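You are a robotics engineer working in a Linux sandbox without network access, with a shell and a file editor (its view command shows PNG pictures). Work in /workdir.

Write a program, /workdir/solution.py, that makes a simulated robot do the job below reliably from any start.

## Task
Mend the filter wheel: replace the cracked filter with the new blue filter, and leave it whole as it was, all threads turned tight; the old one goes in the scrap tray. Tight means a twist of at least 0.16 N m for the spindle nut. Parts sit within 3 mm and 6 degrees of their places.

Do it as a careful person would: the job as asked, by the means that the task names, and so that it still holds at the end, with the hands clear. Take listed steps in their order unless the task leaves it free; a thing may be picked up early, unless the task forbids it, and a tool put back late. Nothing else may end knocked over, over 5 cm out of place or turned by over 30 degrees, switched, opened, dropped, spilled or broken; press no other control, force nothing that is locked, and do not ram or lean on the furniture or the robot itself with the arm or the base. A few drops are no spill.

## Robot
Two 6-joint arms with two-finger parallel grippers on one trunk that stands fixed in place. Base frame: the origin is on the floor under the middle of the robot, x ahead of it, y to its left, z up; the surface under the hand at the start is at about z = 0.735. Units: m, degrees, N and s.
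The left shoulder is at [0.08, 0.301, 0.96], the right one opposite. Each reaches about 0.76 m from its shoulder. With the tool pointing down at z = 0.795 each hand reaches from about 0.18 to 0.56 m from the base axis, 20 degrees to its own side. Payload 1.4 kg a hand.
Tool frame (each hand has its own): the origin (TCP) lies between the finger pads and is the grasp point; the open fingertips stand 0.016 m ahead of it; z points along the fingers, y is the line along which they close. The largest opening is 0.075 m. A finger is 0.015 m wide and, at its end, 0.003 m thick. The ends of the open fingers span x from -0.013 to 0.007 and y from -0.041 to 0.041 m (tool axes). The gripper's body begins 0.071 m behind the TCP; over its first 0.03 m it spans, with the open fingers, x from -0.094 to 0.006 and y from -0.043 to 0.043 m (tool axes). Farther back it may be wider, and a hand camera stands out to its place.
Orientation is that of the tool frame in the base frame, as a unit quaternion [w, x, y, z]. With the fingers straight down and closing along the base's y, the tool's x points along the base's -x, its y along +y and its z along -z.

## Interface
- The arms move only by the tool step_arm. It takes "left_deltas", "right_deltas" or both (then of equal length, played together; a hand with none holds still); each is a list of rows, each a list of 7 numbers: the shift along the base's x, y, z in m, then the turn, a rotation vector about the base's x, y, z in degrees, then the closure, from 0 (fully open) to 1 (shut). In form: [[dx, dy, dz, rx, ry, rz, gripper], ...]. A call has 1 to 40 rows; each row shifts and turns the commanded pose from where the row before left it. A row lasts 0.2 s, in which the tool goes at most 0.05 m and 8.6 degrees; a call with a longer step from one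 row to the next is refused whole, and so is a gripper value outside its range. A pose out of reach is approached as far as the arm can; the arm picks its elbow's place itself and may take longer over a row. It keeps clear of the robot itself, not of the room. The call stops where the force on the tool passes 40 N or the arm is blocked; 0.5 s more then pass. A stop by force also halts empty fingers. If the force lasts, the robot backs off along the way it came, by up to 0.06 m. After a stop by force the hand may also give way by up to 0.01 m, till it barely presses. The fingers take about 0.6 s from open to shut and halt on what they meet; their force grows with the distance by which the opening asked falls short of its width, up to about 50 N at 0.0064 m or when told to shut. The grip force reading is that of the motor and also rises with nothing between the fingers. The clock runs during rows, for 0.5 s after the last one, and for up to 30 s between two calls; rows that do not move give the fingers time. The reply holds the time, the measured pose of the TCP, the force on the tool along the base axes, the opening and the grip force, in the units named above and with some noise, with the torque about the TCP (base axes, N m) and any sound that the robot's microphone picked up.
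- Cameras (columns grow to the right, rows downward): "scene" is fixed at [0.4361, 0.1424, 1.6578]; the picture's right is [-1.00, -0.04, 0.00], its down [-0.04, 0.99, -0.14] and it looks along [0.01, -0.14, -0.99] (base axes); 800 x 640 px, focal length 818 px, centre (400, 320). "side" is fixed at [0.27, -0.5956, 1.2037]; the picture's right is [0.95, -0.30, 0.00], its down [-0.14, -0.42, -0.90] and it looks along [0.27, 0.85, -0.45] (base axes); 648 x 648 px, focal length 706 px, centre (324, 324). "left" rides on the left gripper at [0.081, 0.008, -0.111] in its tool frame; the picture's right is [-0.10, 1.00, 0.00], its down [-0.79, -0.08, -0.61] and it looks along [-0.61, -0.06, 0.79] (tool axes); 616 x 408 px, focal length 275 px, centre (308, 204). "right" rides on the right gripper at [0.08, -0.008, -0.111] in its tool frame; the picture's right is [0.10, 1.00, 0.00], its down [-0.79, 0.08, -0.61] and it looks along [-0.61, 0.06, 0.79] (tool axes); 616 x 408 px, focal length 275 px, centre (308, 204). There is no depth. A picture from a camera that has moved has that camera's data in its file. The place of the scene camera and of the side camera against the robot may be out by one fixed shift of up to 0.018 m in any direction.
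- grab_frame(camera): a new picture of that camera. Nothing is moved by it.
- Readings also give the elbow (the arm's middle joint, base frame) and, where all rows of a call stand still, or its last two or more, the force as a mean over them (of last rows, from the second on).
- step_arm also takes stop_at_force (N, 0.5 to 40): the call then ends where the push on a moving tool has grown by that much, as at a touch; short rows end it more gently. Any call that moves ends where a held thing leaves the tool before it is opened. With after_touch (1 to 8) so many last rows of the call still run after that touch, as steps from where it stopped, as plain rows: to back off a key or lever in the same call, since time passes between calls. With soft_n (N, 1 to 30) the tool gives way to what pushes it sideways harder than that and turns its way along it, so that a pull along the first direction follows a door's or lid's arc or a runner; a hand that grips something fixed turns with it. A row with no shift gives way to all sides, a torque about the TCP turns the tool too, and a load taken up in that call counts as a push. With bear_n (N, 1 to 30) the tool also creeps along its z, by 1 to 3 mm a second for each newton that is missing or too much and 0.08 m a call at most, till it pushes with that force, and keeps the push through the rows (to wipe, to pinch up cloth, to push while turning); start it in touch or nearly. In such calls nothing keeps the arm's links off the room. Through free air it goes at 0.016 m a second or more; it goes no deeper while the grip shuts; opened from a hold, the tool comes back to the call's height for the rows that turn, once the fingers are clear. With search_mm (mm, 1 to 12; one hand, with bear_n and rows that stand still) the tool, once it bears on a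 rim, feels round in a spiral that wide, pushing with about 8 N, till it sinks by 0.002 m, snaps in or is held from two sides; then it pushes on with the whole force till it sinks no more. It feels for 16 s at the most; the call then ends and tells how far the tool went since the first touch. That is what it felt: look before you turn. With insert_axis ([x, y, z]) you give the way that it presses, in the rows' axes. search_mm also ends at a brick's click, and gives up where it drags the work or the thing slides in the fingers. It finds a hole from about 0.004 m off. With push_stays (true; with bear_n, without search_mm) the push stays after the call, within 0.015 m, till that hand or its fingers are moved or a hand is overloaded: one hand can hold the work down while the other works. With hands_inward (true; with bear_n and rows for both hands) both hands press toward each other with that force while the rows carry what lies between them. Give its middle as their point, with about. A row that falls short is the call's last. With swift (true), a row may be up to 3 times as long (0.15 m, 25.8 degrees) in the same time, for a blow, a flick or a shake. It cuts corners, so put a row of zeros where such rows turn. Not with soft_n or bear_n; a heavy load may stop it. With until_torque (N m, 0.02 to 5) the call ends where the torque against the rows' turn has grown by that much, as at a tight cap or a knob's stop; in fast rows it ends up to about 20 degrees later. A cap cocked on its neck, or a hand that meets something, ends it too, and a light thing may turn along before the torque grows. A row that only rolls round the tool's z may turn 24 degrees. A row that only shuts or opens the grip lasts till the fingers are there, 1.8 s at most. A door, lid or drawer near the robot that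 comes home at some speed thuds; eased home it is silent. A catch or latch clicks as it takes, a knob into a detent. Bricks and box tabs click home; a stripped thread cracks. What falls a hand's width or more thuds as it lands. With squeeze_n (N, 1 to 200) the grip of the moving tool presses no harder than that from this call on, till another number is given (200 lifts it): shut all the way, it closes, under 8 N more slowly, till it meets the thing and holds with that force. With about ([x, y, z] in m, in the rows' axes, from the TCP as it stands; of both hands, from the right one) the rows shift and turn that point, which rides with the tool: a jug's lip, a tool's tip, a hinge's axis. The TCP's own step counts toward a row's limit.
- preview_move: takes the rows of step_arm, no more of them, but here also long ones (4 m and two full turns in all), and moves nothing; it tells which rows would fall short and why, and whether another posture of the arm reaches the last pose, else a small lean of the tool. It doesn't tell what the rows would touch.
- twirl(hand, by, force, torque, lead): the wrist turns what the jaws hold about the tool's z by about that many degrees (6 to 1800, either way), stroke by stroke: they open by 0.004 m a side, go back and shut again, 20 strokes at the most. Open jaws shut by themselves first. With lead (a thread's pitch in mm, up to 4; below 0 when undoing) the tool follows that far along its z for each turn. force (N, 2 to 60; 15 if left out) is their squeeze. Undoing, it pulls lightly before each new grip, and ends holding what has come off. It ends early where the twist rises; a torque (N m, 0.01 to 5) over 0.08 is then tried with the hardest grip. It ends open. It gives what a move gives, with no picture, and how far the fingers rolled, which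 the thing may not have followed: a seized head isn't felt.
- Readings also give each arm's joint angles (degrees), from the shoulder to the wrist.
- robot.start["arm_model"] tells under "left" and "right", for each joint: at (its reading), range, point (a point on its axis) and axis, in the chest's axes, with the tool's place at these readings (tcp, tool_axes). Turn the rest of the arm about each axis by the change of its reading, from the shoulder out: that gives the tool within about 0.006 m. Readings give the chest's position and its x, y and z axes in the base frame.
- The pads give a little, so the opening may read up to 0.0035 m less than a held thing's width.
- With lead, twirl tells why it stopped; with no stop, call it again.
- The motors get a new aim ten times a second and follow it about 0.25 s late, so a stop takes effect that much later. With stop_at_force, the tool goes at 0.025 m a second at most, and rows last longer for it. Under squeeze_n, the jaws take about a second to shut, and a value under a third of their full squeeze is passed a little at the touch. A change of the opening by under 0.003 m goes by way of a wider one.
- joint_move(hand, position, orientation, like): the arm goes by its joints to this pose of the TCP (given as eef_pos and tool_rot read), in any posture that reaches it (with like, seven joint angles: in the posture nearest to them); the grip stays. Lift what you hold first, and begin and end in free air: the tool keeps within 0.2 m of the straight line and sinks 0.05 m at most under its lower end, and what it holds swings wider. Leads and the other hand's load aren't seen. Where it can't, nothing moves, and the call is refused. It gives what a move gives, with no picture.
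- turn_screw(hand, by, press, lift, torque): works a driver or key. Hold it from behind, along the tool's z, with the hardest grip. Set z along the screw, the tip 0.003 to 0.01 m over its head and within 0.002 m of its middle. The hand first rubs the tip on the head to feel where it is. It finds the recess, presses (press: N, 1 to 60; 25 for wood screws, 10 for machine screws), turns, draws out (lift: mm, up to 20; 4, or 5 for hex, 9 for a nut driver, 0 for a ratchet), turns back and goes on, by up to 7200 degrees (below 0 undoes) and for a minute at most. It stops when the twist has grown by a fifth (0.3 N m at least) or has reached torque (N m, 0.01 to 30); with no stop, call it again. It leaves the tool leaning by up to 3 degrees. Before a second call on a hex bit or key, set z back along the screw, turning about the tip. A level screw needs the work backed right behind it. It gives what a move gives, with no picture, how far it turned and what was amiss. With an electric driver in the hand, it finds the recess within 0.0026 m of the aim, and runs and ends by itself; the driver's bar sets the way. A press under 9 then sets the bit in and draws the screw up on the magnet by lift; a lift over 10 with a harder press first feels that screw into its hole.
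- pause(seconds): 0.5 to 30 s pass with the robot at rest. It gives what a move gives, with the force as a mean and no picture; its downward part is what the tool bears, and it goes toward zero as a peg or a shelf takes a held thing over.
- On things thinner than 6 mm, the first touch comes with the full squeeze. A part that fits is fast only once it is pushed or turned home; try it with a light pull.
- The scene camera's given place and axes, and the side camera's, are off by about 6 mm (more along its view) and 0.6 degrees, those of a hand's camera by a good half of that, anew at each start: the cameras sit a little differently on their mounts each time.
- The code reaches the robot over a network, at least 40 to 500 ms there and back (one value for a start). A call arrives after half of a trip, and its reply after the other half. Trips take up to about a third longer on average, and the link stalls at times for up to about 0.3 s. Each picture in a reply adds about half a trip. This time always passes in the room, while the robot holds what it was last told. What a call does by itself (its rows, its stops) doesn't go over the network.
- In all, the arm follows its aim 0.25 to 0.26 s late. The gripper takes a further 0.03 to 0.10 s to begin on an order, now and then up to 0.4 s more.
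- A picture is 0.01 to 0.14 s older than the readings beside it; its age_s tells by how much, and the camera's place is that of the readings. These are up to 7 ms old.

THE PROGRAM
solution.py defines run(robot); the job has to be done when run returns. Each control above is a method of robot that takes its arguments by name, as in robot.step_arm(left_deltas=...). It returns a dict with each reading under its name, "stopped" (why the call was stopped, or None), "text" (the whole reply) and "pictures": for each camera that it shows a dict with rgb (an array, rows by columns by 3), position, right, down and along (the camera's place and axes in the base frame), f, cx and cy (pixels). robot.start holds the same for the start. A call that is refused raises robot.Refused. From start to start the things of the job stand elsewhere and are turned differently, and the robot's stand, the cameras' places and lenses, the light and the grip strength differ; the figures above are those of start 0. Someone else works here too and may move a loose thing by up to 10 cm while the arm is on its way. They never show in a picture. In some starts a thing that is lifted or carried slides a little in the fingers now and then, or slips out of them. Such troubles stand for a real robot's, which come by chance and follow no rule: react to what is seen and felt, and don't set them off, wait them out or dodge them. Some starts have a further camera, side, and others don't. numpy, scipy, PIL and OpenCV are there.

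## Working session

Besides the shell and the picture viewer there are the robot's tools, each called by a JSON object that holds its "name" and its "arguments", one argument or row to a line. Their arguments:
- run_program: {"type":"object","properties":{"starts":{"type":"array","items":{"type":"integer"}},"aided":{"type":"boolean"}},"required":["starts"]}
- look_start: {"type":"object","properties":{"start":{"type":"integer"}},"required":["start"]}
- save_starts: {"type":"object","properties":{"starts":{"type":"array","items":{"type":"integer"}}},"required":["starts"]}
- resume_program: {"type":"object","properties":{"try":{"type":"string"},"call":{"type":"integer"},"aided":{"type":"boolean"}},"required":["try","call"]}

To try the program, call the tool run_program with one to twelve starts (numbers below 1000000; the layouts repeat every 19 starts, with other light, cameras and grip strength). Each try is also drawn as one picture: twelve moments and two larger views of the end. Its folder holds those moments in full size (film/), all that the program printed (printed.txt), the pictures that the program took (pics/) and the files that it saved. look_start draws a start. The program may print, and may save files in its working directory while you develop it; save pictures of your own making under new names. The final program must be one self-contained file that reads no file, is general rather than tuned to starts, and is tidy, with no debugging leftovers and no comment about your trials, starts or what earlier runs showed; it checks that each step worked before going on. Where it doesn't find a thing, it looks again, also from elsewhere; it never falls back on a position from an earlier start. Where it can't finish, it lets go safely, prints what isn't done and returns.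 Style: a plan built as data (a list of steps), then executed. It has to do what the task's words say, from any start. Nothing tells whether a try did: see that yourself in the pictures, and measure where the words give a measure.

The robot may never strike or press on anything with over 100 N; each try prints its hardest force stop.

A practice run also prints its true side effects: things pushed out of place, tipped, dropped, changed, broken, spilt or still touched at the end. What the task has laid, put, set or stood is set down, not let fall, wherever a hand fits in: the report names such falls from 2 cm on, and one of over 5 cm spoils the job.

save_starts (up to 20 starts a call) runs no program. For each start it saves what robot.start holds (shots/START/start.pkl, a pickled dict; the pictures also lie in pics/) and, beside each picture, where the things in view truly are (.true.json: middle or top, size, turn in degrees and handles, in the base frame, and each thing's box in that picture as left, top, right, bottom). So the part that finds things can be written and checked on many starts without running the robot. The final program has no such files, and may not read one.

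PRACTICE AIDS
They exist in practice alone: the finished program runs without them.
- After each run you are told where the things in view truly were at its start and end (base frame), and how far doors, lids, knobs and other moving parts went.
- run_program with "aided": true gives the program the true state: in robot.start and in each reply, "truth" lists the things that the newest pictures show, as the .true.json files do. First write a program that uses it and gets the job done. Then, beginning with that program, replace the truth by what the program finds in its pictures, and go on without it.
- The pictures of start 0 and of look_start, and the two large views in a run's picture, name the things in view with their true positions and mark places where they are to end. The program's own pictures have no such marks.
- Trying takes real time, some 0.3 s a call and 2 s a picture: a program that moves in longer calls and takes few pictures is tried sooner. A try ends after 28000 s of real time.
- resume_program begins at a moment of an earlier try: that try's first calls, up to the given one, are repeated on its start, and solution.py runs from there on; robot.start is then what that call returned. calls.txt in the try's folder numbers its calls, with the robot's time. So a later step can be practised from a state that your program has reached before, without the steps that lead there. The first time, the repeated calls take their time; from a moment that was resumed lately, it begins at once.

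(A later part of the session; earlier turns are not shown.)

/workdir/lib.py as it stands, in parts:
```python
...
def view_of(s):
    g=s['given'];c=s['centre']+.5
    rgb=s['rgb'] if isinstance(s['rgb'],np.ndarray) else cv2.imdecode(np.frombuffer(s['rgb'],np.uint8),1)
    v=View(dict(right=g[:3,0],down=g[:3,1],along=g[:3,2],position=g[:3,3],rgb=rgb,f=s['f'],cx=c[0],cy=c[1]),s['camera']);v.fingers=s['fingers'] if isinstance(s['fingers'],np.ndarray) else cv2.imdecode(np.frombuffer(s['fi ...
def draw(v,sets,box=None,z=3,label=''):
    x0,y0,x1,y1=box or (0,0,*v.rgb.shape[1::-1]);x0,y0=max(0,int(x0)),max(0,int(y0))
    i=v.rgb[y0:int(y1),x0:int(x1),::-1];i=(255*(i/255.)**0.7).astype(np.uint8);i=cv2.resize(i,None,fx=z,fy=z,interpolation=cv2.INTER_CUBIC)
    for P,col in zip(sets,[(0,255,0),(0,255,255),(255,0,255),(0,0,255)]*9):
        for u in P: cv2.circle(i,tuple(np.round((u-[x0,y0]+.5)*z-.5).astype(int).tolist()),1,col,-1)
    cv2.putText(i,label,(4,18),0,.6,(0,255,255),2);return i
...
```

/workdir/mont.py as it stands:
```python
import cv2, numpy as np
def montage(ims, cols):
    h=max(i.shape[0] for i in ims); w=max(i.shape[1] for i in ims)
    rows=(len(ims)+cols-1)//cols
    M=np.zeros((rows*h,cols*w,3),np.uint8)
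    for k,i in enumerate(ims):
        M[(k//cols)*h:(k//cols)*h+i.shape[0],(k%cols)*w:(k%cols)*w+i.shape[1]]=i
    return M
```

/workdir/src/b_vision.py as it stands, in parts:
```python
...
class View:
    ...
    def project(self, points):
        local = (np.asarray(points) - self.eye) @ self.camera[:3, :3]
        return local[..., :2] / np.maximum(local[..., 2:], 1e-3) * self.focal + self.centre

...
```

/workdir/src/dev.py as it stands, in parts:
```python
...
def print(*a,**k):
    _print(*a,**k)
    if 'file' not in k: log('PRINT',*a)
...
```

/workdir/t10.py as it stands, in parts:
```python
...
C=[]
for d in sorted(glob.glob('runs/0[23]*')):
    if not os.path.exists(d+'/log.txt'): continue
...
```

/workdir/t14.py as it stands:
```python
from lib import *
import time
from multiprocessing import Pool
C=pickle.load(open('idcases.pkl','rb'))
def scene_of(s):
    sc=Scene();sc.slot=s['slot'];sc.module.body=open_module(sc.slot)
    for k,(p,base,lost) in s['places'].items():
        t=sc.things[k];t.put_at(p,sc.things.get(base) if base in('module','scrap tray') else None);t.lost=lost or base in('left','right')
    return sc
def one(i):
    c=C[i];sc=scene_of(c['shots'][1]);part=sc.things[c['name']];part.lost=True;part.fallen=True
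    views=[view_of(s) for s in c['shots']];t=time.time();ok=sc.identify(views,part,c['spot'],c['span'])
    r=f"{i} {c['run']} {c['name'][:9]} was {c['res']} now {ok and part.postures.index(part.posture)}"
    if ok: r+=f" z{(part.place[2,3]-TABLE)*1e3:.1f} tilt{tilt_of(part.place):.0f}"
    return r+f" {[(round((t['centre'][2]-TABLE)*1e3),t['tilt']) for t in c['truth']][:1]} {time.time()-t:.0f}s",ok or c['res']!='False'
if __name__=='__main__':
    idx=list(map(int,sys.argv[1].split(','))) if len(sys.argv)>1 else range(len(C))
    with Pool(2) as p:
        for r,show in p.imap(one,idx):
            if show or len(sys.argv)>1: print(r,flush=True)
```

{"name": "run_program", "arguments": {
  "starts": [0,2,4,7,10,62,11,12,13,14,15,16],
  "aided": true
}}

```text
start 0: the program ran to its end; ended at 1456 s after 1082 calls; force stops 0; side effects: none; picture: runs/037_start0/film.png
truly, at the start (base frame, m): filter module middle [0.49, 0.202, 0.786], turned -94.0 degrees; blue filter middle [0.583, 0.045, 0.744], turned -150.0 degrees; baffle ring middle [0.445, 0.205, 0.786], turned -94.0 degrees; teal filter middle [0.465, 0.165, 0.776], turned -94.0 degrees; baffle ring middle [0.465, 0.165, 0.786], turned -94.0 degrees; green filter middle [0.51, 0.162, 0.776], turned -94.0 degrees; baffle ring middle [0.51, 0.162, 0.786], turned -94.0 degrees; yellow filter middle [0.535, 0.199, 0.776], turned -94.0 degrees; baffle ring middle [0.535, 0.199, 0.786], turned -94.0 degrees; red filter middle [0.515, 0.239, 0.776], turned -94.0 degrees; baffle ring middle [0.515, 0.239, 0.786], turned -94.0 degrees; purple filter middle [0.47, 0.242, 0.776], turned -94.0 degrees; baffle ring middle [0.47, 0.242, 0.786], turned -94.0 degrees; wheel cover middle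 [0.49, 0.202, 0.801], turned -94.0 degrees; belt pulley middle [0.49, 0.202, 0.818], turned -94.0 degrees; spindle nut middle [0.49, 0.202, 0.834], turned -94.0 degrees
truly, at the end (base frame, m): filter module middle [0.49, 0.202, 0.786], turned -94.0 degrees; blue filter middle [0.444, 0.205, 0.776], turned -150.0 degrees; baffle ring middle [0.444, 0.205, 0.786], turned 101.0 degrees; teal filter middle [0.465, 0.165, 0.776], turned -94.0 degrees; baffle ring middle [0.465, 0.165, 0.786], turned -94.0 degrees; green filter middle [0.509, 0.162, 0.776], turned -94.0 degrees; baffle ring middle [0.509, 0.162, 0.786], turned -94.0 degrees; yellow filter middle [0.535, 0.199, 0.776], turned -94.0 degrees; baffle ring middle [0.534, 0.199, 0.786], turned -94.0 degrees; red filter middle [0.515, 0.239, 0.776], turned -94.0 degrees; baffle ring middle [0.514, 0.239, 0.786], turned -94.0 degrees; purple filter middle [0.47, 0.242, 0.776], turned -94.0 degrees; baffle ring middle [0.47, 0.242, 0.786], turned -94.0 degrees; wheel cover middle [0.49, 0.202, 0.801], turned -94.0 degrees; belt pulley middle [0.489, 0.202, 0.818], turned -96.0 degrees; spindle nut middle [0.49, 0.202, 0.834], turned 158.0 degrees
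DROP belt pulley at [394.1  248.36  99.59] rel [-94.29  51.43  99.59]
set aside belt pulley: the belt pulley slipped out of the fingers
rescue ends belt pulley False [360.32 251.42  -1.93] None [([0.362, 0.254, 0.742], 0)]
DROP baffle ring at [430.76 226.    75.92] rel [-57.64  29.07  75.92]
fit baffle ring: the baffle ring slipped out of the fingers
rescue ends baffle ring False [330.21 391.5    1.58] None [([0.332, 0.395, 0.743], 0)]
DROP spindle nut at [433.71 309.6   70.12] rel [-54.69 112.67  70.12]
fit spindle nut: the spindle nut slipped out of the fingers
rescue ends spindle nut False [433.61 308.86  -0.83] None [([0.435, 0.313, 0.744], 0)]
Done t=1456 calls=1082 pics=282

start 2: the program ran to its end; ended at 409 s after 214 calls; force stops 0; side effects: none; picture: runs/037_start2/film.png
truly, at the start (base frame, m): filter module middle [0.512, 0.176, 0.786], turned -125.0 degrees; blue filter middle [0.564, -0.073, 0.744], turned 121.0 degrees; baffle ring middle [0.476, 0.202, 0.786], turned -125.0 degrees; teal filter middle [0.472, 0.157, 0.776], turned -125.0 degrees; baffle ring middle [0.472, 0.157, 0.786], turned -125.0 degrees; green filter middle [0.509, 0.132, 0.776], turned -125.0 degrees; baffle ring middle [0.509, 0.132, 0.786], turned -125.0 degrees; yellow filter middle [0.549, 0.151, 0.776], turned -125.0 degrees; baffle ring middle [0.549, 0.151, 0.786], turned -125.0 degrees; red filter middle [0.553, 0.195, 0.776], turned -125.0 degrees; baffle ring middle [0.553, 0.195, 0.786], turned -125.0 degrees; purple filter middle [0.516, 0.221, 0.776], turned -125.0 degrees; baffle ring middle [0.516, 0.221, 0.786], turned -125.0 degrees; wheel cover middle [0.512, 0.176, 0.801], turned -125.0 degrees; belt pulley middle [0.512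, 0.176, 0.818], turned -125.0 degrees; spindle nut middle [0.512, 0.176, 0.834], turned -125.0 degrees
truly, at the end (base frame, m): filter module middle [0.512, 0.176, 0.786], turned -125.0 degrees; blue filter middle [0.564, -0.073, 0.744], turned 121.0 degrees; baffle ring middle [0.476, 0.202, 0.786], turned -125.0 degrees; teal filter middle [0.472, 0.157, 0.776], turned -125.0 degrees; baffle ring middle [0.472, 0.157, 0.786], turned -125.0 degrees; green filter middle [0.509, 0.132, 0.776], turned -125.0 degrees; baffle ring middle [0.509, 0.132, 0.786], turned -125.0 degrees; yellow filter middle [0.549, 0.151, 0.776], turned -125.0 degrees; baffle ring middle [0.549, 0.151, 0.786], turned -125.0 degrees; red filter middle [0.553, 0.195, 0.776], turned -125.0 degrees; baffle ring middle [0.553, 0.195, 0.786], turned -125.0 degrees; purple filter middle [0.516, 0.221, 0.776], turned -125.0 degrees; baffle ring middle [0.516, 0.221, 0.786], turned -125.0 degrees; wheel cover middle [0.512, 0.176, 0.801], turned -125.0 degrees; belt pulley middle [0.512, 0.176, 0.818], turned -125.0 degrees; spindle nut middle [0.477, 0.254, 0.766], turned -10.0 degrees
DROP spindle nut at [483.16 240.07  97.89] rel [-37.46  78.23  97.89]
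set aside spindle nut: the spindle nut slipped out of the fingers
rescue ends spindle nut False [514.12 116.45  51.94] None []
set aside spindle nut: the spindle nut is out of reach
rescue ends spindle nut False [514.12 116.45  51.94] None []
set aside spindle nut: the spindle nut is out of reach
rescue ends spindle nut False [514.12 116.45  51.94] None []
set aside spindle nut: the spindle nut is out of reach
rescue ends spindle nut False [514.12 116.45  51.94] None []
set aside spindle nut: the spindle nut is out of reach
Not done from set aside spindle nut

start 4: the program ran to its end; ended at 467 s after 237 calls; force stops 0; side effects: none; picture: runs/037_start4/film.png
truly, at the start (base frame, m): filter module middle [0.539, 0.208, 0.786], turned -97.0 degrees; blue filter middle [0.534, 0.041, 0.744], turned 63.0 degrees; baffle ring middle [0.494, 0.214, 0.786], turned -97.0 degrees; teal filter middle [0.511, 0.172, 0.776], turned -97.0 degrees; baffle ring middle [0.511, 0.172, 0.786], turned -97.0 degrees; green filter middle [0.556, 0.166, 0.776], turned -97.0 degrees; baffle ring middle [0.556, 0.166, 0.786], turned -97.0 degrees; yellow filter middle [0.583, 0.202, 0.776], turned -97.0 degrees; baffle ring middle [0.583, 0.202, 0.786], turned -97.0 degrees; red filter middle [0.566, 0.244, 0.776], turned -97.0 degrees; baffle ring middle [0.566, 0.244, 0.786], turned -97.0 degrees; purple filter middle [0.521, 0.249, 0.776], turned -97.0 degrees; baffle ring middle [0.521, 0.249, 0.786], turned -97.0 degrees; wheel cover middle [0.539, 0.208, 0.801], turned -97.0 degrees; belt pulley middle [0.539, 0.208, 0.818], turned -97.0 degrees; spindle nut middle [0.539, 0.208, 0.834], turned -97.0 degrees
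truly, at the end (base frame, m): filter module middle [0.539, 0.208, 0.786], turned -97.0 degrees; blue filter middle [0.534, 0.041, 0.744], turned 63.0 degrees; baffle ring middle [0.494, 0.214, 0.786], turned -97.0 degrees; teal filter middle [0.511, 0.172, 0.776], turned -97.0 degrees; baffle ring middle [0.512, 0.172, 0.786], turned -97.0 degrees; green filter middle [0.556, 0.166, 0.776], turned -97.0 degrees; baffle ring middle [0.556, 0.167, 0.786], turned -97.0 degrees; yellow filter middle [0.583, 0.202, 0.776], turned -97.0 degrees; baffle ring middle [0.583, 0.202, 0.786], turned -97.0 degrees; red filter middle [0.566, 0.244, 0.776], turned -97.0 degrees; baffle ring middle [0.566, 0.243, 0.786], turned -97.0 degrees; purple filter middle [0.521, 0.249, 0.776], turned -97.0 degrees; baffle ring middle [0.521, 0.249, 0.786], turned -97.0 degrees; wheel cover middle [0.539, 0.208, 0.801], turned -97.0 degrees; belt pulley middle [0.539, 0.208, 0.818], turned -97.0 degrees; spindle nut middle [0.425, 0.369, 0.744], turned 3.0 degrees
DROP spindle nut at [436.2  296.99  85.86] rel [-88.4   78.31  85.86]
set aside spindle nut: the spindle nut slipped out of the fingers
rescue ends spindle nut False [478.77 226.45  51.36] None []
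set aside spindle nut: the spindle nut is out of reach
rescue ends spindle nut False [478.77 226.45  51.36] None []
set aside spindle nut: the spindle nut is out of reach
rescue ends spindle nut False [478.77 226.45  51.36] None []
set aside spindle nut: the spindle nut is out of reach
rescue ends spindle nut False [478.77 226.45  51.36] None []
set aside spindle nut: the spindle nut is out of reach
Not done from set aside spindle nut

start 7: the program ran to its end; ended at 695 s after 491 calls; force stops 0; side effects: none; picture: runs/037_start7/film.png
truly, at the start (base frame, m): filter module middle [0.528, 0.209, 0.786], turned -24.0 degrees; blue filter middle [0.381, 0.11, 0.744], turned 146.0 degrees; baffle ring middle [0.51, 0.167, 0.786], turned -24.0 degrees; teal filter middle [0.555, 0.172, 0.776], turned -24.0 degrees; baffle ring middle [0.555, 0.172, 0.786], turned -24.0 degrees; green filter middle [0.573, 0.213, 0.776], turned -24.0 degrees; baffle ring middle [0.573, 0.213, 0.786], turned -24.0 degrees; yellow filter middle [0.547, 0.25, 0.776], turned -24.0 degrees; baffle ring middle [0.547, 0.25, 0.786], turned -24.0 degrees; red filter middle [0.502, 0.245, 0.776], turned -24.0 degrees; baffle ring middle [0.502, 0.245, 0.786], turned -24.0 degrees; purple filter middle [0.484, 0.204, 0.776], turned -24.0 degrees; baffle ring middle [0.484, 0.204, 0.786], turned -24.0 degrees; wheel cover middle [0.528, 0.209, 0.801], turned -24.0 degrees; belt pulley middle [0.528, 0.209, 0.818], turned -24.0 degrees; spindle nut middle [0.528, 0.209, 0.834], turned -24.0 degrees
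truly, at the end (base frame, m): filter module middle [0.528, 0.208, 0.786], turned -24.0 degrees; blue filter middle [0.372, 0.292, 0.744], turned -52.0 degrees; baffle ring middle [0.438, 0.264, 0.743], turned -24.0 degrees; teal filter middle [0.555, 0.172, 0.776], turned -24.0 degrees; baffle ring middle [0.555, 0.173, 0.786], turned -24.0 degrees; green filter middle [0.573, 0.213, 0.776], turned -24.0 degrees; baffle ring middle [0.573, 0.213, 0.786], turned -24.0 degrees; yellow filter middle [0.546, 0.25, 0.776], turned -24.0 degrees; baffle ring middle [0.546, 0.249, 0.786], turned -24.0 degrees; red filter middle [0.502, 0.245, 0.776], turned -24.0 degrees; baffle ring middle [0.502, 0.245, 0.786], turned -24.0 degrees; purple filter middle [0.484, 0.204, 0.776], turned -24.0 degrees; baffle ring middle [0.484, 0.204, 0.786], turned -24.0 degrees; wheel cover middle [0.45, 0.444, 0.745], turned -24.0 degrees; belt pulley middle [0.291, 0.3, 0.742], turned -24.0 degrees; spindle nut middle [0.352, 0.361, 0.744], turned 91.0 degrees
DROP baffle ring at [445.8  259.49  96.08] rel [-90.29  56.07  96.08]
set aside baffle ring: the baffle ring slipped out of the fingers
rescue ends baffle ring False [446.39 260.05  -0.8 ] None [([0.438, 0.264, 0.743], 0)]
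DROP new filter at [427.29 121.82  63.67] rel [-108.8   -81.59   63.67]
fit new filter: the new filter slipped out of the fingers
rescue ends new filter False [375.49 287.32 -14.6 ] None [([0.372, 0.292, 0.744], 180)]
fit new filter: the fingers do not get round the new filter
rescue ends new filter False [377.21 287.84 -11.3 ] None [([0.372, 0.292, 0.744], 180)]
fit new filter: the fingers do not get round the new filter
rescue ends new filter False [377.36 288.3  -10.79] None [([0.372, 0.292, 0.744], 180)]
fit new filter: the fingers do not get round the new filter
rescue ends new filter False [376.23 287.79 -11.13] None [([0.372, 0.292, 0.744], 180)]
fit new filter: the fingers do not get round the new filter
Not done from fit new filter

start 10: the program ran to its end; ended at 936 s after 754 calls; force stops 0; side effects: none; picture: runs/037_start10/film.png
truly, at the start (base frame, m): filter module middle [0.517, 0.167, 0.786], turned -118.0 degrees; blue filter middle [0.643, -0.03, 0.744], turned 171.0 degrees; baffle ring middle [0.478, 0.188, 0.786], turned -118.0 degrees; teal filter middle [0.479, 0.143, 0.776], turned -118.0 degrees; baffle ring middle [0.479, 0.143, 0.786], turned -118.0 degrees; green filter middle [0.519, 0.122, 0.776], turned -118.0 degrees; baffle ring middle [0.519, 0.122, 0.786], turned -118.0 degrees; yellow filter middle [0.557, 0.146, 0.776], turned -118.0 degrees; baffle ring middle [0.557, 0.146, 0.786], turned -118.0 degrees; red filter middle [0.555, 0.191, 0.776], turned -118.0 degrees; baffle ring middle [0.555, 0.191, 0.786], turned -118.0 degrees; purple filter middle [0.516, 0.212, 0.776], turned -118.0 degrees; baffle ring middle [0.516, 0.212, 0.786], turned -118.0 degrees; wheel cover middle [0.517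, 0.167, 0.801], turned -118.0 degrees; belt pulley middle [0.517, 0.167, 0.818], turned -118.0 degrees; spindle nut middle [0.517, 0.167, 0.834], turned -118.0 degrees
truly, at the end (base frame, m): filter module middle [0.517, 0.167, 0.786], turned -118.0 degrees; blue filter middle [0.477, 0.188, 0.776], turned -149.0 degrees; baffle ring middle [0.477, 0.188, 0.786], turned -109.0 degrees; teal filter middle [0.479, 0.143, 0.776], turned -118.0 degrees; baffle ring middle [0.479, 0.142, 0.786], turned -115.0 degrees; green filter middle [0.519, 0.122, 0.776], turned -118.0 degrees; baffle ring middle [0.519, 0.122, 0.786], turned -118.0 degrees; yellow filter middle [0.557, 0.146, 0.776], turned -118.0 degrees; baffle ring middle [0.557, 0.146, 0.786], turned -118.0 degrees; red filter middle [0.555, 0.191, 0.776], turned -118.0 degrees; baffle ring middle [0.555, 0.19, 0.786], turned -118.0 degrees; purple filter middle [0.516, 0.212, 0.776], turned -118.0 degrees; baffle ring middle [0.516, 0.211, 0.786], turned -118.0 degrees; wheel cover middle [0.517, 0.167, 0.801], turned -118.0 degrees; belt pulley middle [0.517, 0.166, 0.818], turned -121.0 degrees; spindle nut middle [0.497, 0.216, 0.804], turned 38.0 degrees
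DROP wheel cover at [452.83 117.06 115.21] rel [-75.44 -70.73 115.21]
set aside wheel cover: the wheel cover slipped out of the fingers
rescue ends wheel cover False [359.95  28.22   1.78] None [([0.348, 0.012, 0.745], 0)]
DROP belt pulley at [508.62 263.67  98.01] rel [-19.66  75.89  98.01]
fit belt pulley: the belt pulley slipped out of the fingers
rescue ends belt pulley False [506.06 351.31  -1.18] None [([0.498, 0.33, 0.742], 0)]
DROP spindle nut at [522.83 202.15 123.34] rel [ -5.45  14.37 123.34]
fit spindle nut: the spindle nut slipped out of the fingers
rescue ends spindle nut False [783.79 335.65   6.42] None [([0.497, 0.216, 0.804], 180)]
fit spindle nut: the spindle nut is out of reach
rescue ends spindle nut False [783.79 335.65   6.42] None [([0.497, 0.216, 0.804], 180)]
fit spindle nut: the spindle nut is out of reach
rescue ends spindle nut False [783.79 335.65   6.42] None [([0.497, 0.216, 0.804], 180)]
fit spindle nut: the spindle nut is out of reach
rescue ends spindle nut False [783.79 335.65   6.42] None [([0.497, 0.216, 0.804], 180)]
fit spindle nut: the spindle nut is out of reach
Not done from fit spindle nut

start 62: the program ran to its end; ended at 1650 s after 1130 calls; force stops 0; side effects: none; picture: runs/037_start62/film.png
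truly, at the start (base frame, m): filter module middle [0.541, 0.162, 0.786], turned -86.0 degrees; blue filter middle [0.76, 0.084, 0.744], turned 83.0 degrees; baffle ring middle [0.496, 0.159, 0.786], turned -86.0 degrees; teal filter middle [0.521, 0.121, 0.776], turned -86.0 degrees; baffle ring middle [0.521, 0.121, 0.786], turned -86.0 degrees; green filter middle [0.566, 0.124, 0.776], turned -86.0 degrees; baffle ring middle [0.566, 0.124, 0.786], turned -86.0 degrees; yellow filter middle [0.586, 0.165, 0.776], turned -86.0 degrees; baffle ring middle [0.586, 0.165, 0.786], turned -86.0 degrees; red filter middle [0.561, 0.202, 0.776], turned -86.0 degrees; baffle ring middle [0.561, 0.202, 0.786], turned -86.0 degrees; purple filter middle [0.516, 0.199, 0.776], turned -86.0 degrees; baffle ring middle [0.516, 0.199, 0.786], turned -86.0 degrees; wheel cover middle [0.541, 0.162, 0.801], turned -86.0 degrees; belt pulley middle [0.541, 0.162, 0.818], turned -86.0 degrees; spindle nut middle [0.541, 0.162, 0.834], turned -86.0 degrees
truly, at the end (base frame, m): filter module middle [0.541, 0.162, 0.786], turned -86.0 degrees; blue filter middle [0.496, 0.159, 0.776], turned 143.0 degrees; baffle ring middle [0.496, 0.159, 0.786], turned -86.0 degrees; teal filter middle [0.521, 0.121, 0.776], turned -86.0 degrees; baffle ring middle [0.521, 0.121, 0.786], turned -87.0 degrees; green filter middle [0.566, 0.124, 0.776], turned -86.0 degrees; baffle ring middle [0.566, 0.124, 0.786], turned -86.0 degrees; yellow filter middle [0.586, 0.165, 0.776], turned -86.0 degrees; baffle ring middle [0.586, 0.164, 0.786], turned -86.0 degrees; red filter middle [0.561, 0.202, 0.776], turned -86.0 degrees; baffle ring middle [0.561, 0.201, 0.786], turned -86.0 degrees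; purple filter middle [0.516, 0.2, 0.776], turned -87.0 degrees; baffle ring middle [0.517, 0.2, 0.786], turned -87.0 degrees; wheel cover middle [0.541, 0.161, 0.801], turned -87.0 degrees; belt pulley middle [0.541, 0.162, 0.818], turned -92.0 degrees; spindle nut middle [0.541, 0.162, 0.834], turned -34.0 degrees
DROP belt pulley at [521.37 307.16  92.22] rel [-37.1  151.65  92.22]
set aside belt pulley: the belt pulley slipped out of the fingers
rescue ends belt pulley False [516.09 312.42  -2.43] None [([0.5, 0.318, 0.742], 0)]
DROP wheel cover at [471.29  77.2  120.41] rel [-87.18 -78.32 120.41]
set aside wheel cover: the wheel cover slipped out of the fingers
rescue ends wheel cover False [388.49  -1.04   2.41] None [([0.373, 0.008, 0.745], 0)]
scrap cracked filter: the cracked filter is not where it was
fit new filter: the fingers do not get round the new filter
DROP belt pulley at [536.94 233.73  85.51] rel [-21.53  78.22  85.51]
fit belt pulley: the belt pulley slipped out of the fingers
rescue ends belt pulley False [513.03 263.    -0.26] None [([0.497, 0.268, 0.742], 0)]
Done t=1650 calls=1130 pics=269

start 11: the program ran to its end; ended at 2082 s after 1088 calls; force stops 0; side effects: none; picture: runs/037_start11/film.png
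truly, at the start (base frame, m): filter module middle [0.511, 0.062, 0.786], turned -103.0 degrees; blue filter middle [0.552, -0.119, 0.744], turned -127.0 degrees; baffle ring middle [0.468, 0.072, 0.786], turned -103.0 degrees; teal filter middle [0.481, 0.029, 0.776], turned -103.0 degrees; baffle ring middle [0.481, 0.029, 0.786], turned -103.0 degrees; green filter middle [0.525, 0.019, 0.776], turned -103.0 degrees; baffle ring middle [0.525, 0.019, 0.786], turned -103.0 degrees; yellow filter middle [0.555, 0.052, 0.776], turned -103.0 degrees; baffle ring middle [0.555, 0.052, 0.786], turned -103.0 degrees; red filter middle [0.542, 0.095, 0.776], turned -103.0 degrees; baffle ring middle [0.542, 0.095, 0.786], turned -103.0 degrees; purple filter middle [0.498, 0.105, 0.776], turned -103.0 degrees; baffle ring middle [0.498, 0.105, 0.786], turned -103.0 degrees; wheel cover middle [0.511, 0.062, 0.801], turned -103.0 degrees; belt pulley middle [0.511, 0.062, 0.818], turned -103.0 degrees; spindle nut middle [0.511, 0.062, 0.834], turned -103.0 degrees
truly, at the end (base frame, m): filter module middle [0.511, 0.062, 0.786], turned -103.0 degrees; blue filter middle [0.468, 0.072, 0.776], turned -128.0 degrees; baffle ring middle [0.458, 0.128, 0.765], turned -132.0 degrees; teal filter middle [0.481, 0.029, 0.776], turned -103.0 degrees; baffle ring middle [0.481, 0.03, 0.786], turned -103.0 degrees; green filter middle [0.525, 0.019, 0.776], turned -103.0 degrees; baffle ring middle [0.525, 0.02, 0.786], turned -103.0 degrees; yellow filter middle [0.555, 0.052, 0.776], turned -103.0 degrees; baffle ring middle [0.555, 0.052, 0.786], turned -103.0 degrees; red filter middle [0.542, 0.095, 0.776], turned -103.0 degrees; baffle ring middle [0.542, 0.095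, 0.786], turned -103.0 degrees; purple filter middle [0.498, 0.105, 0.776], turned -103.0 degrees; baffle ring middle [0.498, 0.105, 0.786], turned -103.0 degrees; wheel cover middle [0.384, -0.158, 0.745], turned -102.0 degrees; belt pulley middle [0.54, 0.277, 0.742], turned -106.0 degrees; spindle nut middle [0.476, 0.244, 0.744], turned -30.0 degrees
DROP belt pulley at [499.44 144.17 104.94] rel [  3.55  87.74 104.94]
set aside belt pulley: the belt pulley slipped out of the fingers
rescue ends belt pulley False [525.83 270.62  -1.06] None [([0.54, 0.277, 0.742], 0)]
scrap cracked filter: the cracked filter cannot be put there as it is held
scrap cracked filter: the cracked filter is not where it was
DROP new filter at [491.95 -86.62  61.08] rel [  -3.93 -143.05   61.08]
fit new filter: the new filter slipped out of the fingers
rescue ends new filter False [497.62 -92.98  -1.43] None [([0.511, -0.085, 0.744], 0)]
DROP baffle ring at [452.66 111.92  73.23] rel [-43.23  55.49  73.23]
fit baffle ring: the baffle ring slipped out of the fingers
rescue ends baffle ring True [451.54  75.92  77.97] None []
fit baffle ring: the fallen baffle ring is nowhere to be seen
rescue ends baffle ring True [451.54  75.92  77.97] None []
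fit baffle ring: the fallen baffle ring is nowhere to be seen
rescue ends baffle ring True [451.54  75.92  77.97] None []
fit baffle ring: the fallen baffle ring is nowhere to be seen
rescue ends baffle ring True [451.54  75.92  77.97] None []
fit baffle ring: the fallen baffle ring is nowhere to be seen
Not done from fit baffle ring

start 12: the program ran to its end; ended at 1467 s after 1017 calls; force stops 0; side effects: none; picture: runs/037_start12/film.png
truly, at the start (base frame, m): filter module middle [0.537, 0.092, 0.786], turned -91.0 degrees; blue filter middle [0.541, -0.088, 0.744], turned 133.0 degrees; baffle ring middle [0.492, 0.093, 0.786], turned -91.0 degrees; teal filter middle [0.514, 0.054, 0.776], turned -91.0 degrees; baffle ring middle [0.514, 0.054, 0.786], turned -91.0 degrees; green filter middle [0.559, 0.053, 0.776], turned -91.0 degrees; baffle ring middle [0.559, 0.053, 0.786], turned -91.0 degrees; yellow filter middle [0.582, 0.092, 0.776], turned -91.0 degrees; baffle ring middle [0.582, 0.092, 0.786], turned -91.0 degrees; red filter middle [0.56, 0.131, 0.776], turned -91.0 degrees; baffle ring middle [0.56, 0.131, 0.786], turned -91.0 degrees; purple filter middle [0.515, 0.132, 0.776], turned -91.0 degrees; baffle ring middle [0.515, 0.132, 0.786], turned -91.0 degrees; wheel cover middle [0.537, 0.092, 0.801], turned -91.0 degrees; belt pulley middle [0.537, 0.092, 0.818], turned -91.0 degrees; spindle nut middle [0.537, 0.092, 0.834], turned -91.0 degrees
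truly, at the end (base frame, m): filter module middle [0.537, 0.092, 0.786], turned -91.0 degrees; blue filter middle [0.492, 0.093, 0.776], turned 132.0 degrees; baffle ring middle [0.492, 0.093, 0.786], turned -92.0 degrees; teal filter middle [0.514, 0.054, 0.776], turned -91.0 degrees; baffle ring middle [0.514, 0.054, 0.786], turned -91.0 degrees; green filter middle [0.559, 0.053, 0.776], turned -91.0 degrees; baffle ring middle [0.559, 0.053, 0.786], turned -91.0 degrees; yellow filter middle [0.582, 0.092, 0.776], turned -91.0 degrees; baffle ring middle [0.582, 0.092, 0.786], turned -91.0 degrees; red filter middle [0.56, 0.131, 0.776], turned -91.0 degrees; baffle ring middle [0.56, 0.13, 0.786], turned -91.0 degrees; purple filter middle [0.515, 0.131, 0.776], turned -91.0 degrees; baffle ring middle [0.515, 0.131, 0.786], turned -91.0 degrees; wheel cover middle [0.538, 0.093, 0.801], turned -91.0 degrees; belt pulley middle [0.537, 0.092, 0.818], turned 171.0 degrees; spindle nut middle [0.537, 0.092, 0.834], turned -89.0 degrees
DROP spindle nut at [414.95 256.12  69.89] rel [-119.61  173.51   69.89]
set aside spindle nut: the spindle nut slipped out of the fingers
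rescue ends spindle nut False [413.99 254.8   -3.48] None [([0.424, 0.265, 0.744], 0)]
DROP belt pulley at [485.73 143.48 110.14] rel [-48.83  60.87 110.14]
set aside belt pulley: the belt pulley slipped out of the fingers
rescue ends belt pulley False [394.78 219.77  -4.25] None [([0.4, 0.227, 0.742], 180)]
DROP cracked filter at [389.64  -8.25  47.36] rel [-144.92  -90.86   47.36]
scrap cracked filter: the cracked filter slipped out of the fingers
rescue ends cracked filter False [415.54  35.94   2.75] None []
fit new filter: the new filter has moved
Done t=1467 calls=1017 pics=242

start 13: the program ran to its end; ended at 1657 s after 1109 calls; force stops 0; side effects: none; picture: runs/037_start13/film.png
truly, at the start (base frame, m): filter module middle [0.51, 0.287, 0.786], turned -144.0 degrees; blue filter middle [0.499, -0.011, 0.744], turned -99.0 degrees; baffle ring middle [0.483, 0.323, 0.786], turned -144.0 degrees; teal filter middle [0.465, 0.282, 0.776], turned -144.0 degrees; baffle ring middle [0.465, 0.282, 0.786], turned -144.0 degrees; green filter middle [0.492, 0.246, 0.776], turned -144.0 degrees; baffle ring middle [0.492, 0.246, 0.786], turned -144.0 degrees; yellow filter middle [0.536, 0.25, 0.776], turned -144.0 degrees; baffle ring middle [0.536, 0.25, 0.786], turned -144.0 degrees; red filter middle [0.555, 0.292, 0.776], turned -144.0 degrees; baffle ring middle [0.555, 0.292, 0.786], turned -144.0 degrees; purple filter middle [0.528, 0.328, 0.776], turned -144.0 degrees; baffle ring middle [0.528, 0.328, 0.786], turned -144.0 degrees; wheel cover middle [0.51, 0.287, 0.801], turned -144.0 degrees; belt pulley middle [0.51, 0.287, 0.818], turned -144.0 degrees; spindle nut middle [0.51, 0.287, 0.834], turned -144.0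 degrees
truly, at the end (base frame, m): filter module middle [0.51, 0.287, 0.786], turned -144.0 degrees; blue filter middle [0.484, 0.323, 0.776], turned -29.0 degrees; baffle ring middle [0.484, 0.323, 0.786], turned 176.0 degrees; teal filter middle [0.465, 0.282, 0.776], turned -144.0 degrees; baffle ring middle [0.466, 0.282, 0.786], turned -144.0 degrees; green filter middle [0.492, 0.246, 0.776], turned -144.0 degrees; baffle ring middle [0.492, 0.246, 0.786], turned -144.0 degrees; yellow filter middle [0.536, 0.25, 0.776], turned -144.0 degrees; baffle ring middle [0.536, 0.25, 0.786], turned -144.0 degrees; red filter middle [0.555, 0.292, 0.776], turned -144.0 degrees; baffle ring middle [0.554, 0.292, 0.786], turned -144.0 degrees; purple filter middle [0.528, 0.328, 0.776], turned -144.0 degrees; baffle ring middle [0.528, 0.328, 0.786], turned -144.0 degrees; wheel cover middle [0.51, 0.287, 0.801], turned -145.0 degrees; belt pulley middle [0.51, 0.286, 0.818], turned -145.0 degrees; spindle nut middle [0.51, 0.287, 0.834], turned 141.0 degrees
DROP wheel cover at [418.68  96.93 113.03] rel [ -78.47 -182.4   113.03]
set aside wheel cover: the wheel cover slipped out of the fingers
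rescue ends wheel cover False [310.27 408.83   2.13] None [([0.325, 0.416, 0.745], 0)]
DROP baffle ring at [341.95 287.51  64.96] rel [-155.19    8.18   64.96]
fit baffle ring: the baffle ring slipped out of the fingers
rescue ends baffle ring False [244.82 322.56   1.49] None [([0.258, 0.332, 0.743], 0)]
DROP belt pulley at [418.37 140.45  72.62] rel [ -78.78 -138.88   72.62]
fit belt pulley: the belt pulley slipped out of the fingers
rescue ends belt pulley False [416.14 139.12  -0.51] None [([0.428, 0.149, 0.742], 0)]
Done t=1657 calls=1109 pics=285

start 14: the program ran to its end; ended at 1334 s after 1006 calls; force stops 0; side effects: none; picture: runs/037_start14/film.png
truly, at the start (base frame, m): filter module middle [0.434, 0.322, 0.786], turned -32.0 degrees; blue filter middle [0.52, -0.087, 0.744], turned -47.0 degrees; baffle ring middle [0.41, 0.284, 0.786], turned -32.0 degrees; teal filter middle [0.455, 0.282, 0.776], turned -32.0 degrees; baffle ring middle [0.455, 0.282, 0.786], turned -32.0 degrees; green filter middle [0.479, 0.32, 0.776], turned -32.0 degrees; baffle ring middle [0.478, 0.32, 0.786], turned -32.0 degrees; yellow filter middle [0.458, 0.36, 0.776], turned -32.0 degrees; baffle ring middle [0.458, 0.36, 0.786], turned -32.0 degrees; red filter middle [0.413, 0.362, 0.776], turned -32.0 degrees; baffle ring middle [0.413, 0.362, 0.786], turned -32.0 degrees; purple filter middle [0.389, 0.324, 0.776], turned -32.0 degrees; baffle ring middle [0.389, 0.324, 0.786], turned -32.0 degrees; wheel cover middle [0.434, 0.322, 0.801], turned -32.0 degrees; belt pulley middle [0.434, 0.322, 0.818], turned -32.0 degrees; spindle nut middle [0.434, 0.322, 0.834], turned -32.0 degrees
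truly, at the end (base frame, m): filter module middle [0.434, 0.322, 0.786], turned -32.0 degrees; blue filter middle [0.41, 0.284, 0.776], turned -49.0 degrees; baffle ring middle [0.41, 0.285, 0.786], turned -33.0 degrees; teal filter middle [0.454, 0.282, 0.776], turned -32.0 degrees; baffle ring middle [0.454, 0.282, 0.786], turned -32.0 degrees; green filter middle [0.478, 0.32, 0.776], turned -32.0 degrees; baffle ring middle [0.478, 0.32, 0.786], turned -32.0 degrees; yellow filter middle [0.457, 0.36, 0.776], turned -32.0 degrees; baffle ring middle [0.457, 0.36, 0.786], turned -32.0 degrees; red filter middle [0.412, 0.362, 0.776], turned -32.0 degrees; baffle ring middle [0.413, 0.361, 0.786], turned -32.0 degrees; purple filter middle [0.389, 0.324, 0.776], turned -32.0 degrees; baffle ring middle [0.389, 0.324, 0.786], turned -32.0 degrees; wheel cover middle [0.434, 0.322, 0.801], turned -32.0 degrees; belt pulley middle [0.434, 0.322, 0.818], turned -32.0 degrees; spindle nut middle [0.434, 0.322, 0.834], turned 168.0 degrees
DROP spindle nut at [362.89 432.43  85.28] rel [-71.99 101.05  85.28]
set aside spindle nut: the spindle nut slipped out of the fingers
rescue ends spindle nut False [320.01 485.98   1.32] None [([0.319, 0.477, 0.744], 0)]
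DROP cracked filter at [433.03 247.04  56.45] rel [ -1.86 -84.35  56.45]
scrap cracked filter: the cracked filter slipped out of the fingers
rescue ends cracked filter False [479.89 500.1    1.59] None []
DROP spindle nut at [367.68 422.08  66.55] rel [-67.21  90.69  66.55]
fit spindle nut: the spindle nut slipped out of the fingers
rescue ends spindle nut False [367.28 423.76   0.4 ] None [([0.367, 0.412, 0.744], 0)]
fit spindle nut: the spindle nut has moved
Done t=1334 calls=1006 pics=242

start 15: the program ran to its end; ended at 1356 s after 877 calls; force stops 0; side effects: none; picture: runs/037_start15/film.png
truly, at the start (base frame, m): filter module middle [0.435, 0.244, 0.786], turned -96.0 degrees; blue filter middle [0.543, -0.017, 0.744], turned -7.0 degrees; baffle ring middle [0.391, 0.249, 0.786], turned -96.0 degrees; teal filter middle [0.409, 0.208, 0.776], turned -96.0 degrees; baffle ring middle [0.409, 0.208, 0.786], turned -96.0 degrees; green filter middle [0.454, 0.203, 0.776], turned -96.0 degrees; baffle ring middle [0.454, 0.203, 0.786], turned -96.0 degrees; yellow filter middle [0.48, 0.24, 0.776], turned -96.0 degrees; baffle ring middle [0.48, 0.24, 0.786], turned -96.0 degrees; red filter middle [0.462, 0.281, 0.776], turned -96.0 degrees; baffle ring middle [0.462, 0.281, 0.786], turned -96.0 degrees; purple filter middle [0.417, 0.285, 0.776], turned -96.0 degrees; baffle ring middle [0.417, 0.285, 0.786], turned -96.0 degrees; wheel cover middle [0.435, 0.244, 0.801], turned -96.0 degrees; belt pulley middle [0.435, 0.244, 0.818], turned -96.0 degrees; spindle nut middle [0.435, 0.244, 0.834], turned -96.0 degrees
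truly, at the end (base frame, m): filter module middle [0.435, 0.244, 0.786], turned -96.0 degrees; blue filter middle [0.39, 0.249, 0.776], turned -7.0 degrees; baffle ring middle [0.39, 0.249, 0.786], turned -96.0 degrees; teal filter middle [0.409, 0.208, 0.776], turned -96.0 degrees; baffle ring middle [0.409, 0.208, 0.786], turned -96.0 degrees; green filter middle [0.454, 0.204, 0.776], turned -96.0 degrees; baffle ring middle [0.454, 0.204, 0.786], turned -96.0 degrees; yellow filter middle [0.48, 0.24, 0.776], turned -96.0 degrees; baffle ring middle [0.48, 0.24, 0.786], turned -96.0 degrees; red filter middle [0.461, 0.281, 0.776], turned -96.0 degrees; baffle ring middle [0.461, 0.281, 0.786], turned -96.0 degrees; purple filter middle [0.417, 0.285, 0.776], turned -96.0 degrees; baffle ring middle [0.417, 0.285, 0.786], turned -96.0 degrees; wheel cover middle [0.436, 0.244, 0.801], turned -96.0 degrees; belt pulley middle [0.436, 0.245, 0.818], turned -90.0 degrees; spindle nut middle [0.435, 0.244, 0.834], turned 10.0 degrees
DROP belt pulley at [417.13 418.63  89.6 ] rel [ -0.65 180.16  89.6 ]
set aside belt pulley: the belt pulley slipped out of the fingers
rescue ends belt pulley False [419.06 420.5   -0.49] None [([0.437, 0.426, 0.742], 0)]
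fit wheel cover: the wheel cover has moved
DROP wheel cover at [464.33 357.46 106.19] rel [ 46.55 119.   106.19]
fit wheel cover: the wheel cover slipped out of the fingers
rescue ends wheel cover False [440.05 560.68   1.25] None [([0.458, 0.566, 0.745], 0)]
fit wheel cover: the wheel cover slipped out of the fingers
rescue ends wheel cover False [440.1  563.1    0.34] None [([0.459, 0.568, 0.745], 0)]
DROP belt pulley at [407.55 377.99  55.36] rel [-10.23 139.53  55.36]
fit belt pulley: the belt pulley slipped out of the fingers
rescue ends belt pulley False [406.64 377.84  -0.57] None [([0.424, 0.384, 0.742], 0)]
Done t=1356 calls=877 pics=214

start 16: the program ran to its end; ended at 1218 s after 976 calls; force stops 0; side effects: none; picture: runs/037_start16/film.png
truly, at the start (base frame, m): filter module middle [0.481, 0.211, 0.786], turned -115.0 degrees; blue filter middle [0.666, 0.096, 0.744], turned -72.0 degrees; baffle ring middle [0.44, 0.229, 0.786], turned -115.0 degrees; teal filter middle [0.445, 0.185, 0.776], turned -115.0 degrees; baffle ring middle [0.445, 0.185, 0.786], turned -115.0 degrees; green filter middle [0.486, 0.166, 0.776], turned -115.0 degrees; baffle ring middle [0.486, 0.166, 0.786], turned -115.0 degrees; yellow filter middle [0.522, 0.192, 0.776], turned -115.0 degrees; baffle ring middle [0.522, 0.192, 0.786], turned -115.0 degrees; red filter middle [0.518, 0.237, 0.776], turned -115.0 degrees; baffle ring middle [0.518, 0.237, 0.786], turned -115.0 degrees; purple filter middle [0.477, 0.256, 0.776], turned -115.0 degrees; baffle ring middle [0.477, 0.255, 0.786], turned -115.0 degrees; wheel cover middle [0.481, 0.211, 0.801], turned -115.0 degrees; belt pulley middle [0.481, 0.211, 0.818], turned -115.0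 degrees; spindle nut middle [0.481, 0.211, 0.834], turned -115.0 degrees
truly, at the end (base frame, m): filter module middle [0.481, 0.211, 0.786], turned -115.0 degrees; blue filter middle [0.44, 0.23, 0.776], turned -136.0 degrees; baffle ring middle [0.44, 0.23, 0.786], turned -114.0 degrees; teal filter middle [0.445, 0.184, 0.776], turned -114.0 degrees; baffle ring middle [0.445, 0.184, 0.786], turned -114.0 degrees; green filter middle [0.486, 0.166, 0.776], turned -114.0 degrees; baffle ring middle [0.486, 0.166, 0.786], turned -113.0 degrees; yellow filter middle [0.522, 0.192, 0.776], turned -114.0 degrees; baffle ring middle [0.523, 0.192, 0.786], turned -113.0 degrees; red filter middle [0.518, 0.237, 0.776], turned -114.0 degrees; baffle ring middle [0.518, 0.237, 0.786], turned -114.0 degrees; purple filter middle [0.478, 0.255, 0.776], turned -114.0 degrees; baffle ring middle [0.478, 0.255, 0.786], turned -114.0 degrees; wheel cover middle [0.481, 0.21, 0.801], turned -115.0 degrees; belt pulley middle [0.481, 0.211, 0.818], turned -101.0 degrees; spindle nut middle [0.481, 0.211, 0.834], turned -2.0 degrees
set aside belt pulley: the belt pulley slipped out of the fingers
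rescue ends belt pulley False [322.24 324.42  -0.45] None [([0.325, 0.329, 0.742], 0)]
DROP wheel cover at [473.78 330.43 114.52] rel [ -4.77 125.16 114.52]
set aside wheel cover: the wheel cover slipped out of the fingers
rescue ends wheel cover False [474.44 366.39   0.25] None [([0.477, 0.372, 0.745], 0)]
DROP baffle ring at [366.81 233.49  59.7 ] rel [-111.75   28.22   59.7 ]
set aside baffle ring: the baffle ring slipped out of the fingers
rescue ends baffle ring False [370.85 230.82   0.44] None [([0.374, 0.237, 0.743], 0)]
DROP new filter at [559.95  51.08  67.41] rel [  81.39 -154.19   67.41]
fit new filter: the new filter slipped out of the fingers
rescue ends new filter False [318.3  119.93   0.3 ] None [([0.322, 0.126, 0.744], 0)]
Done t=1218 calls=976 pics=247
```

```bash
cd /workdir; sed -i "s#runs/0\[23\]\*#runs/0[23]*#" t10.py && python3 t10.py | grep " 037_" | grep -v "False z False \[(51\|False z False \[(41" | grep "start2 \|start4 \|start7 \|start10 \|start11 "; python3 - <<'E'
import pickle
C=pickle.load(open('/workdir/idcases.pkl','rb'))
print([(i,c['run'][4:],c['res'],(c['spot']*1e3).round().astype(int).tolist()) for i,c in enumerate(C) if c['run'] in('037_start2','037_start4','037_start10')])
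print([(i,(c['spot']*1e3).round().astype(int).tolist()) for i,c in enumerate(C) if c['run'] in('037_start11',)][:16])
E
```

```text
132 037_start10 66 wheel cov 0 z 17.65 [(26, 15)]
133 037_start10 160 belt pull 0 z -1.18 [(7, 0)]
137 037_start10 192 spindle n 1 z 6.42 []
138 037_start11 79 belt pull 0 z -1.06 [(7, 0)]
139 037_start11 141 new filte 0 z -1.43 [(9, 0)]
144 037_start11 184 baffle ri False z False [(30, 0), (51, 0), (51, 0)]
152 037_start11 211 baffle ri False z False [(30, 0), (51, 0), (51, 0)]
161 037_start11 240 baffle ri False z False [(30, 0), (51, 0), (51, 0)]
170 037_start11 269 baffle ri False z False [(30, 0), (51, 0), (51, 0)]
225 037_start2 46 spindle n 2 z 11.94 []
229 037_start4 54 spindle n 2 z 11.36 []
233 037_start7 73 baffle ri 0 z -0.8 [(8, 0)]
234 037_start7 92 new filte 2 z 2.74 [(9, 180)]
235 037_start7 102 new filte 2 z 0.61 [(9, 180)]
[(132, 'start10', '0', [455, 120, 735]), (133, 'start10', '0', [510, 352, 735]), (134, 'start10', 'False', [281, 117, 735]), (135, 'start10', 'False', [303, 138, 735]), (136, 'start10', 'False', [268, 139, 735]), (137, 'start10', '1', [768, 330, 735]), (224, 'start2', 'False', [774, 244, 735]), (225, 'start2', '2', [531, 102, 775]), (226, 'start4', 'False', [441, 300, 735]), (227, 'start4', 'False', [561, 170, 775]), (228, 'start4', 'False', [573, 255, 775]), (229, 'start4', '2', [488, 267, 775])]
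[(138, [527, 270, 735]), (139, [496, -94, 735]), (140, [523, -30, 735]), (141, [498, -62, 735]), (142, [528, 5, 775]), (143, [547, 89, 775]), (144, [464, 108, 775]), (145, [444, 24, 775]), (146, [677, -40, 735]), (147, [589, 34, 735]), (148, [565, -40, 735]), (149, [520, 160, 735]), (150, [528, 5, 775]), (151, [547, 89, 775]), (152, [464, 108, 775]), (153, [444, 24, 775])]
```

```bash
cd /workdir && cat > t18.py <<'E'
from lib import *
C=pickle.load(open('idcases.pkl','rb'));ims=[]
for i in map(int,sys.argv[1].split(',')):
    c=C[i]
    for k,s in enumerate(c['shots']):
        v=view_of(s);u=v.project(c['spot']);M=s['marks'][-1:] if k and c['res']!='False' else []
        ims.append(draw(v,M,(u[0]-150,u[1]-110,u[0]+150,u[1]+110),1.35,f"{i}"))
cv2.imwrite('v/a.png',montage(ims,4))
E
python3 t18.py 225,229,137,144,226,234; OMP_NUM_THREADS=1 python3 t15.py 225,229,137,144,234,235
```

```text
225 spindl T? 0: 0.42 n[29, 39] z[-6, -6] t[1, 1] d4 | 1: 0.37 n[39, 26] z[1, -2] t[7, 5] d4 | 2: 0.50 n[46, 43] z[-8, -9] t[0, 1] d3
229 spindl T? 0: 0.45 n[0, 25] z[0, 1] t[0, 5] d20 | 1: 0.49 n[19, 28] z[0, 0] t[3, 2] d17 | 2: 0.53 n[47, 47] z[-8, -10] t[1, 1] d2
137 spindl T? 0: 0.44 n[50, 42] z[-5, 0] t[9, 5] d5 | 1: 0.53 n[52, 67] z[3, 7] t[10, 0] d4 | 2: 0.51 n[68, 47] z[-6, -2] t[24, 3] d4
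144 baffle T0 0: 0.45 n[0, 30] z[0, 2] t[0, 6] d9 | 1: 0.34 n[21, 19] z[1, 1] t[3, 2] d16
234 new fi T180 0: 0.76 n[68, 65] z[3, 3] t[3, 3] d0 | 1: 0.38 n[27, 29] z[-1, 0] t[12, 8] d2
235 new fi T180 0: 0.80 n[69, 71] z[0, 0] t[1, 1] d1 | 1: 0.33 n[18, 32] z[-1, -2] t[8, 9] d2
```

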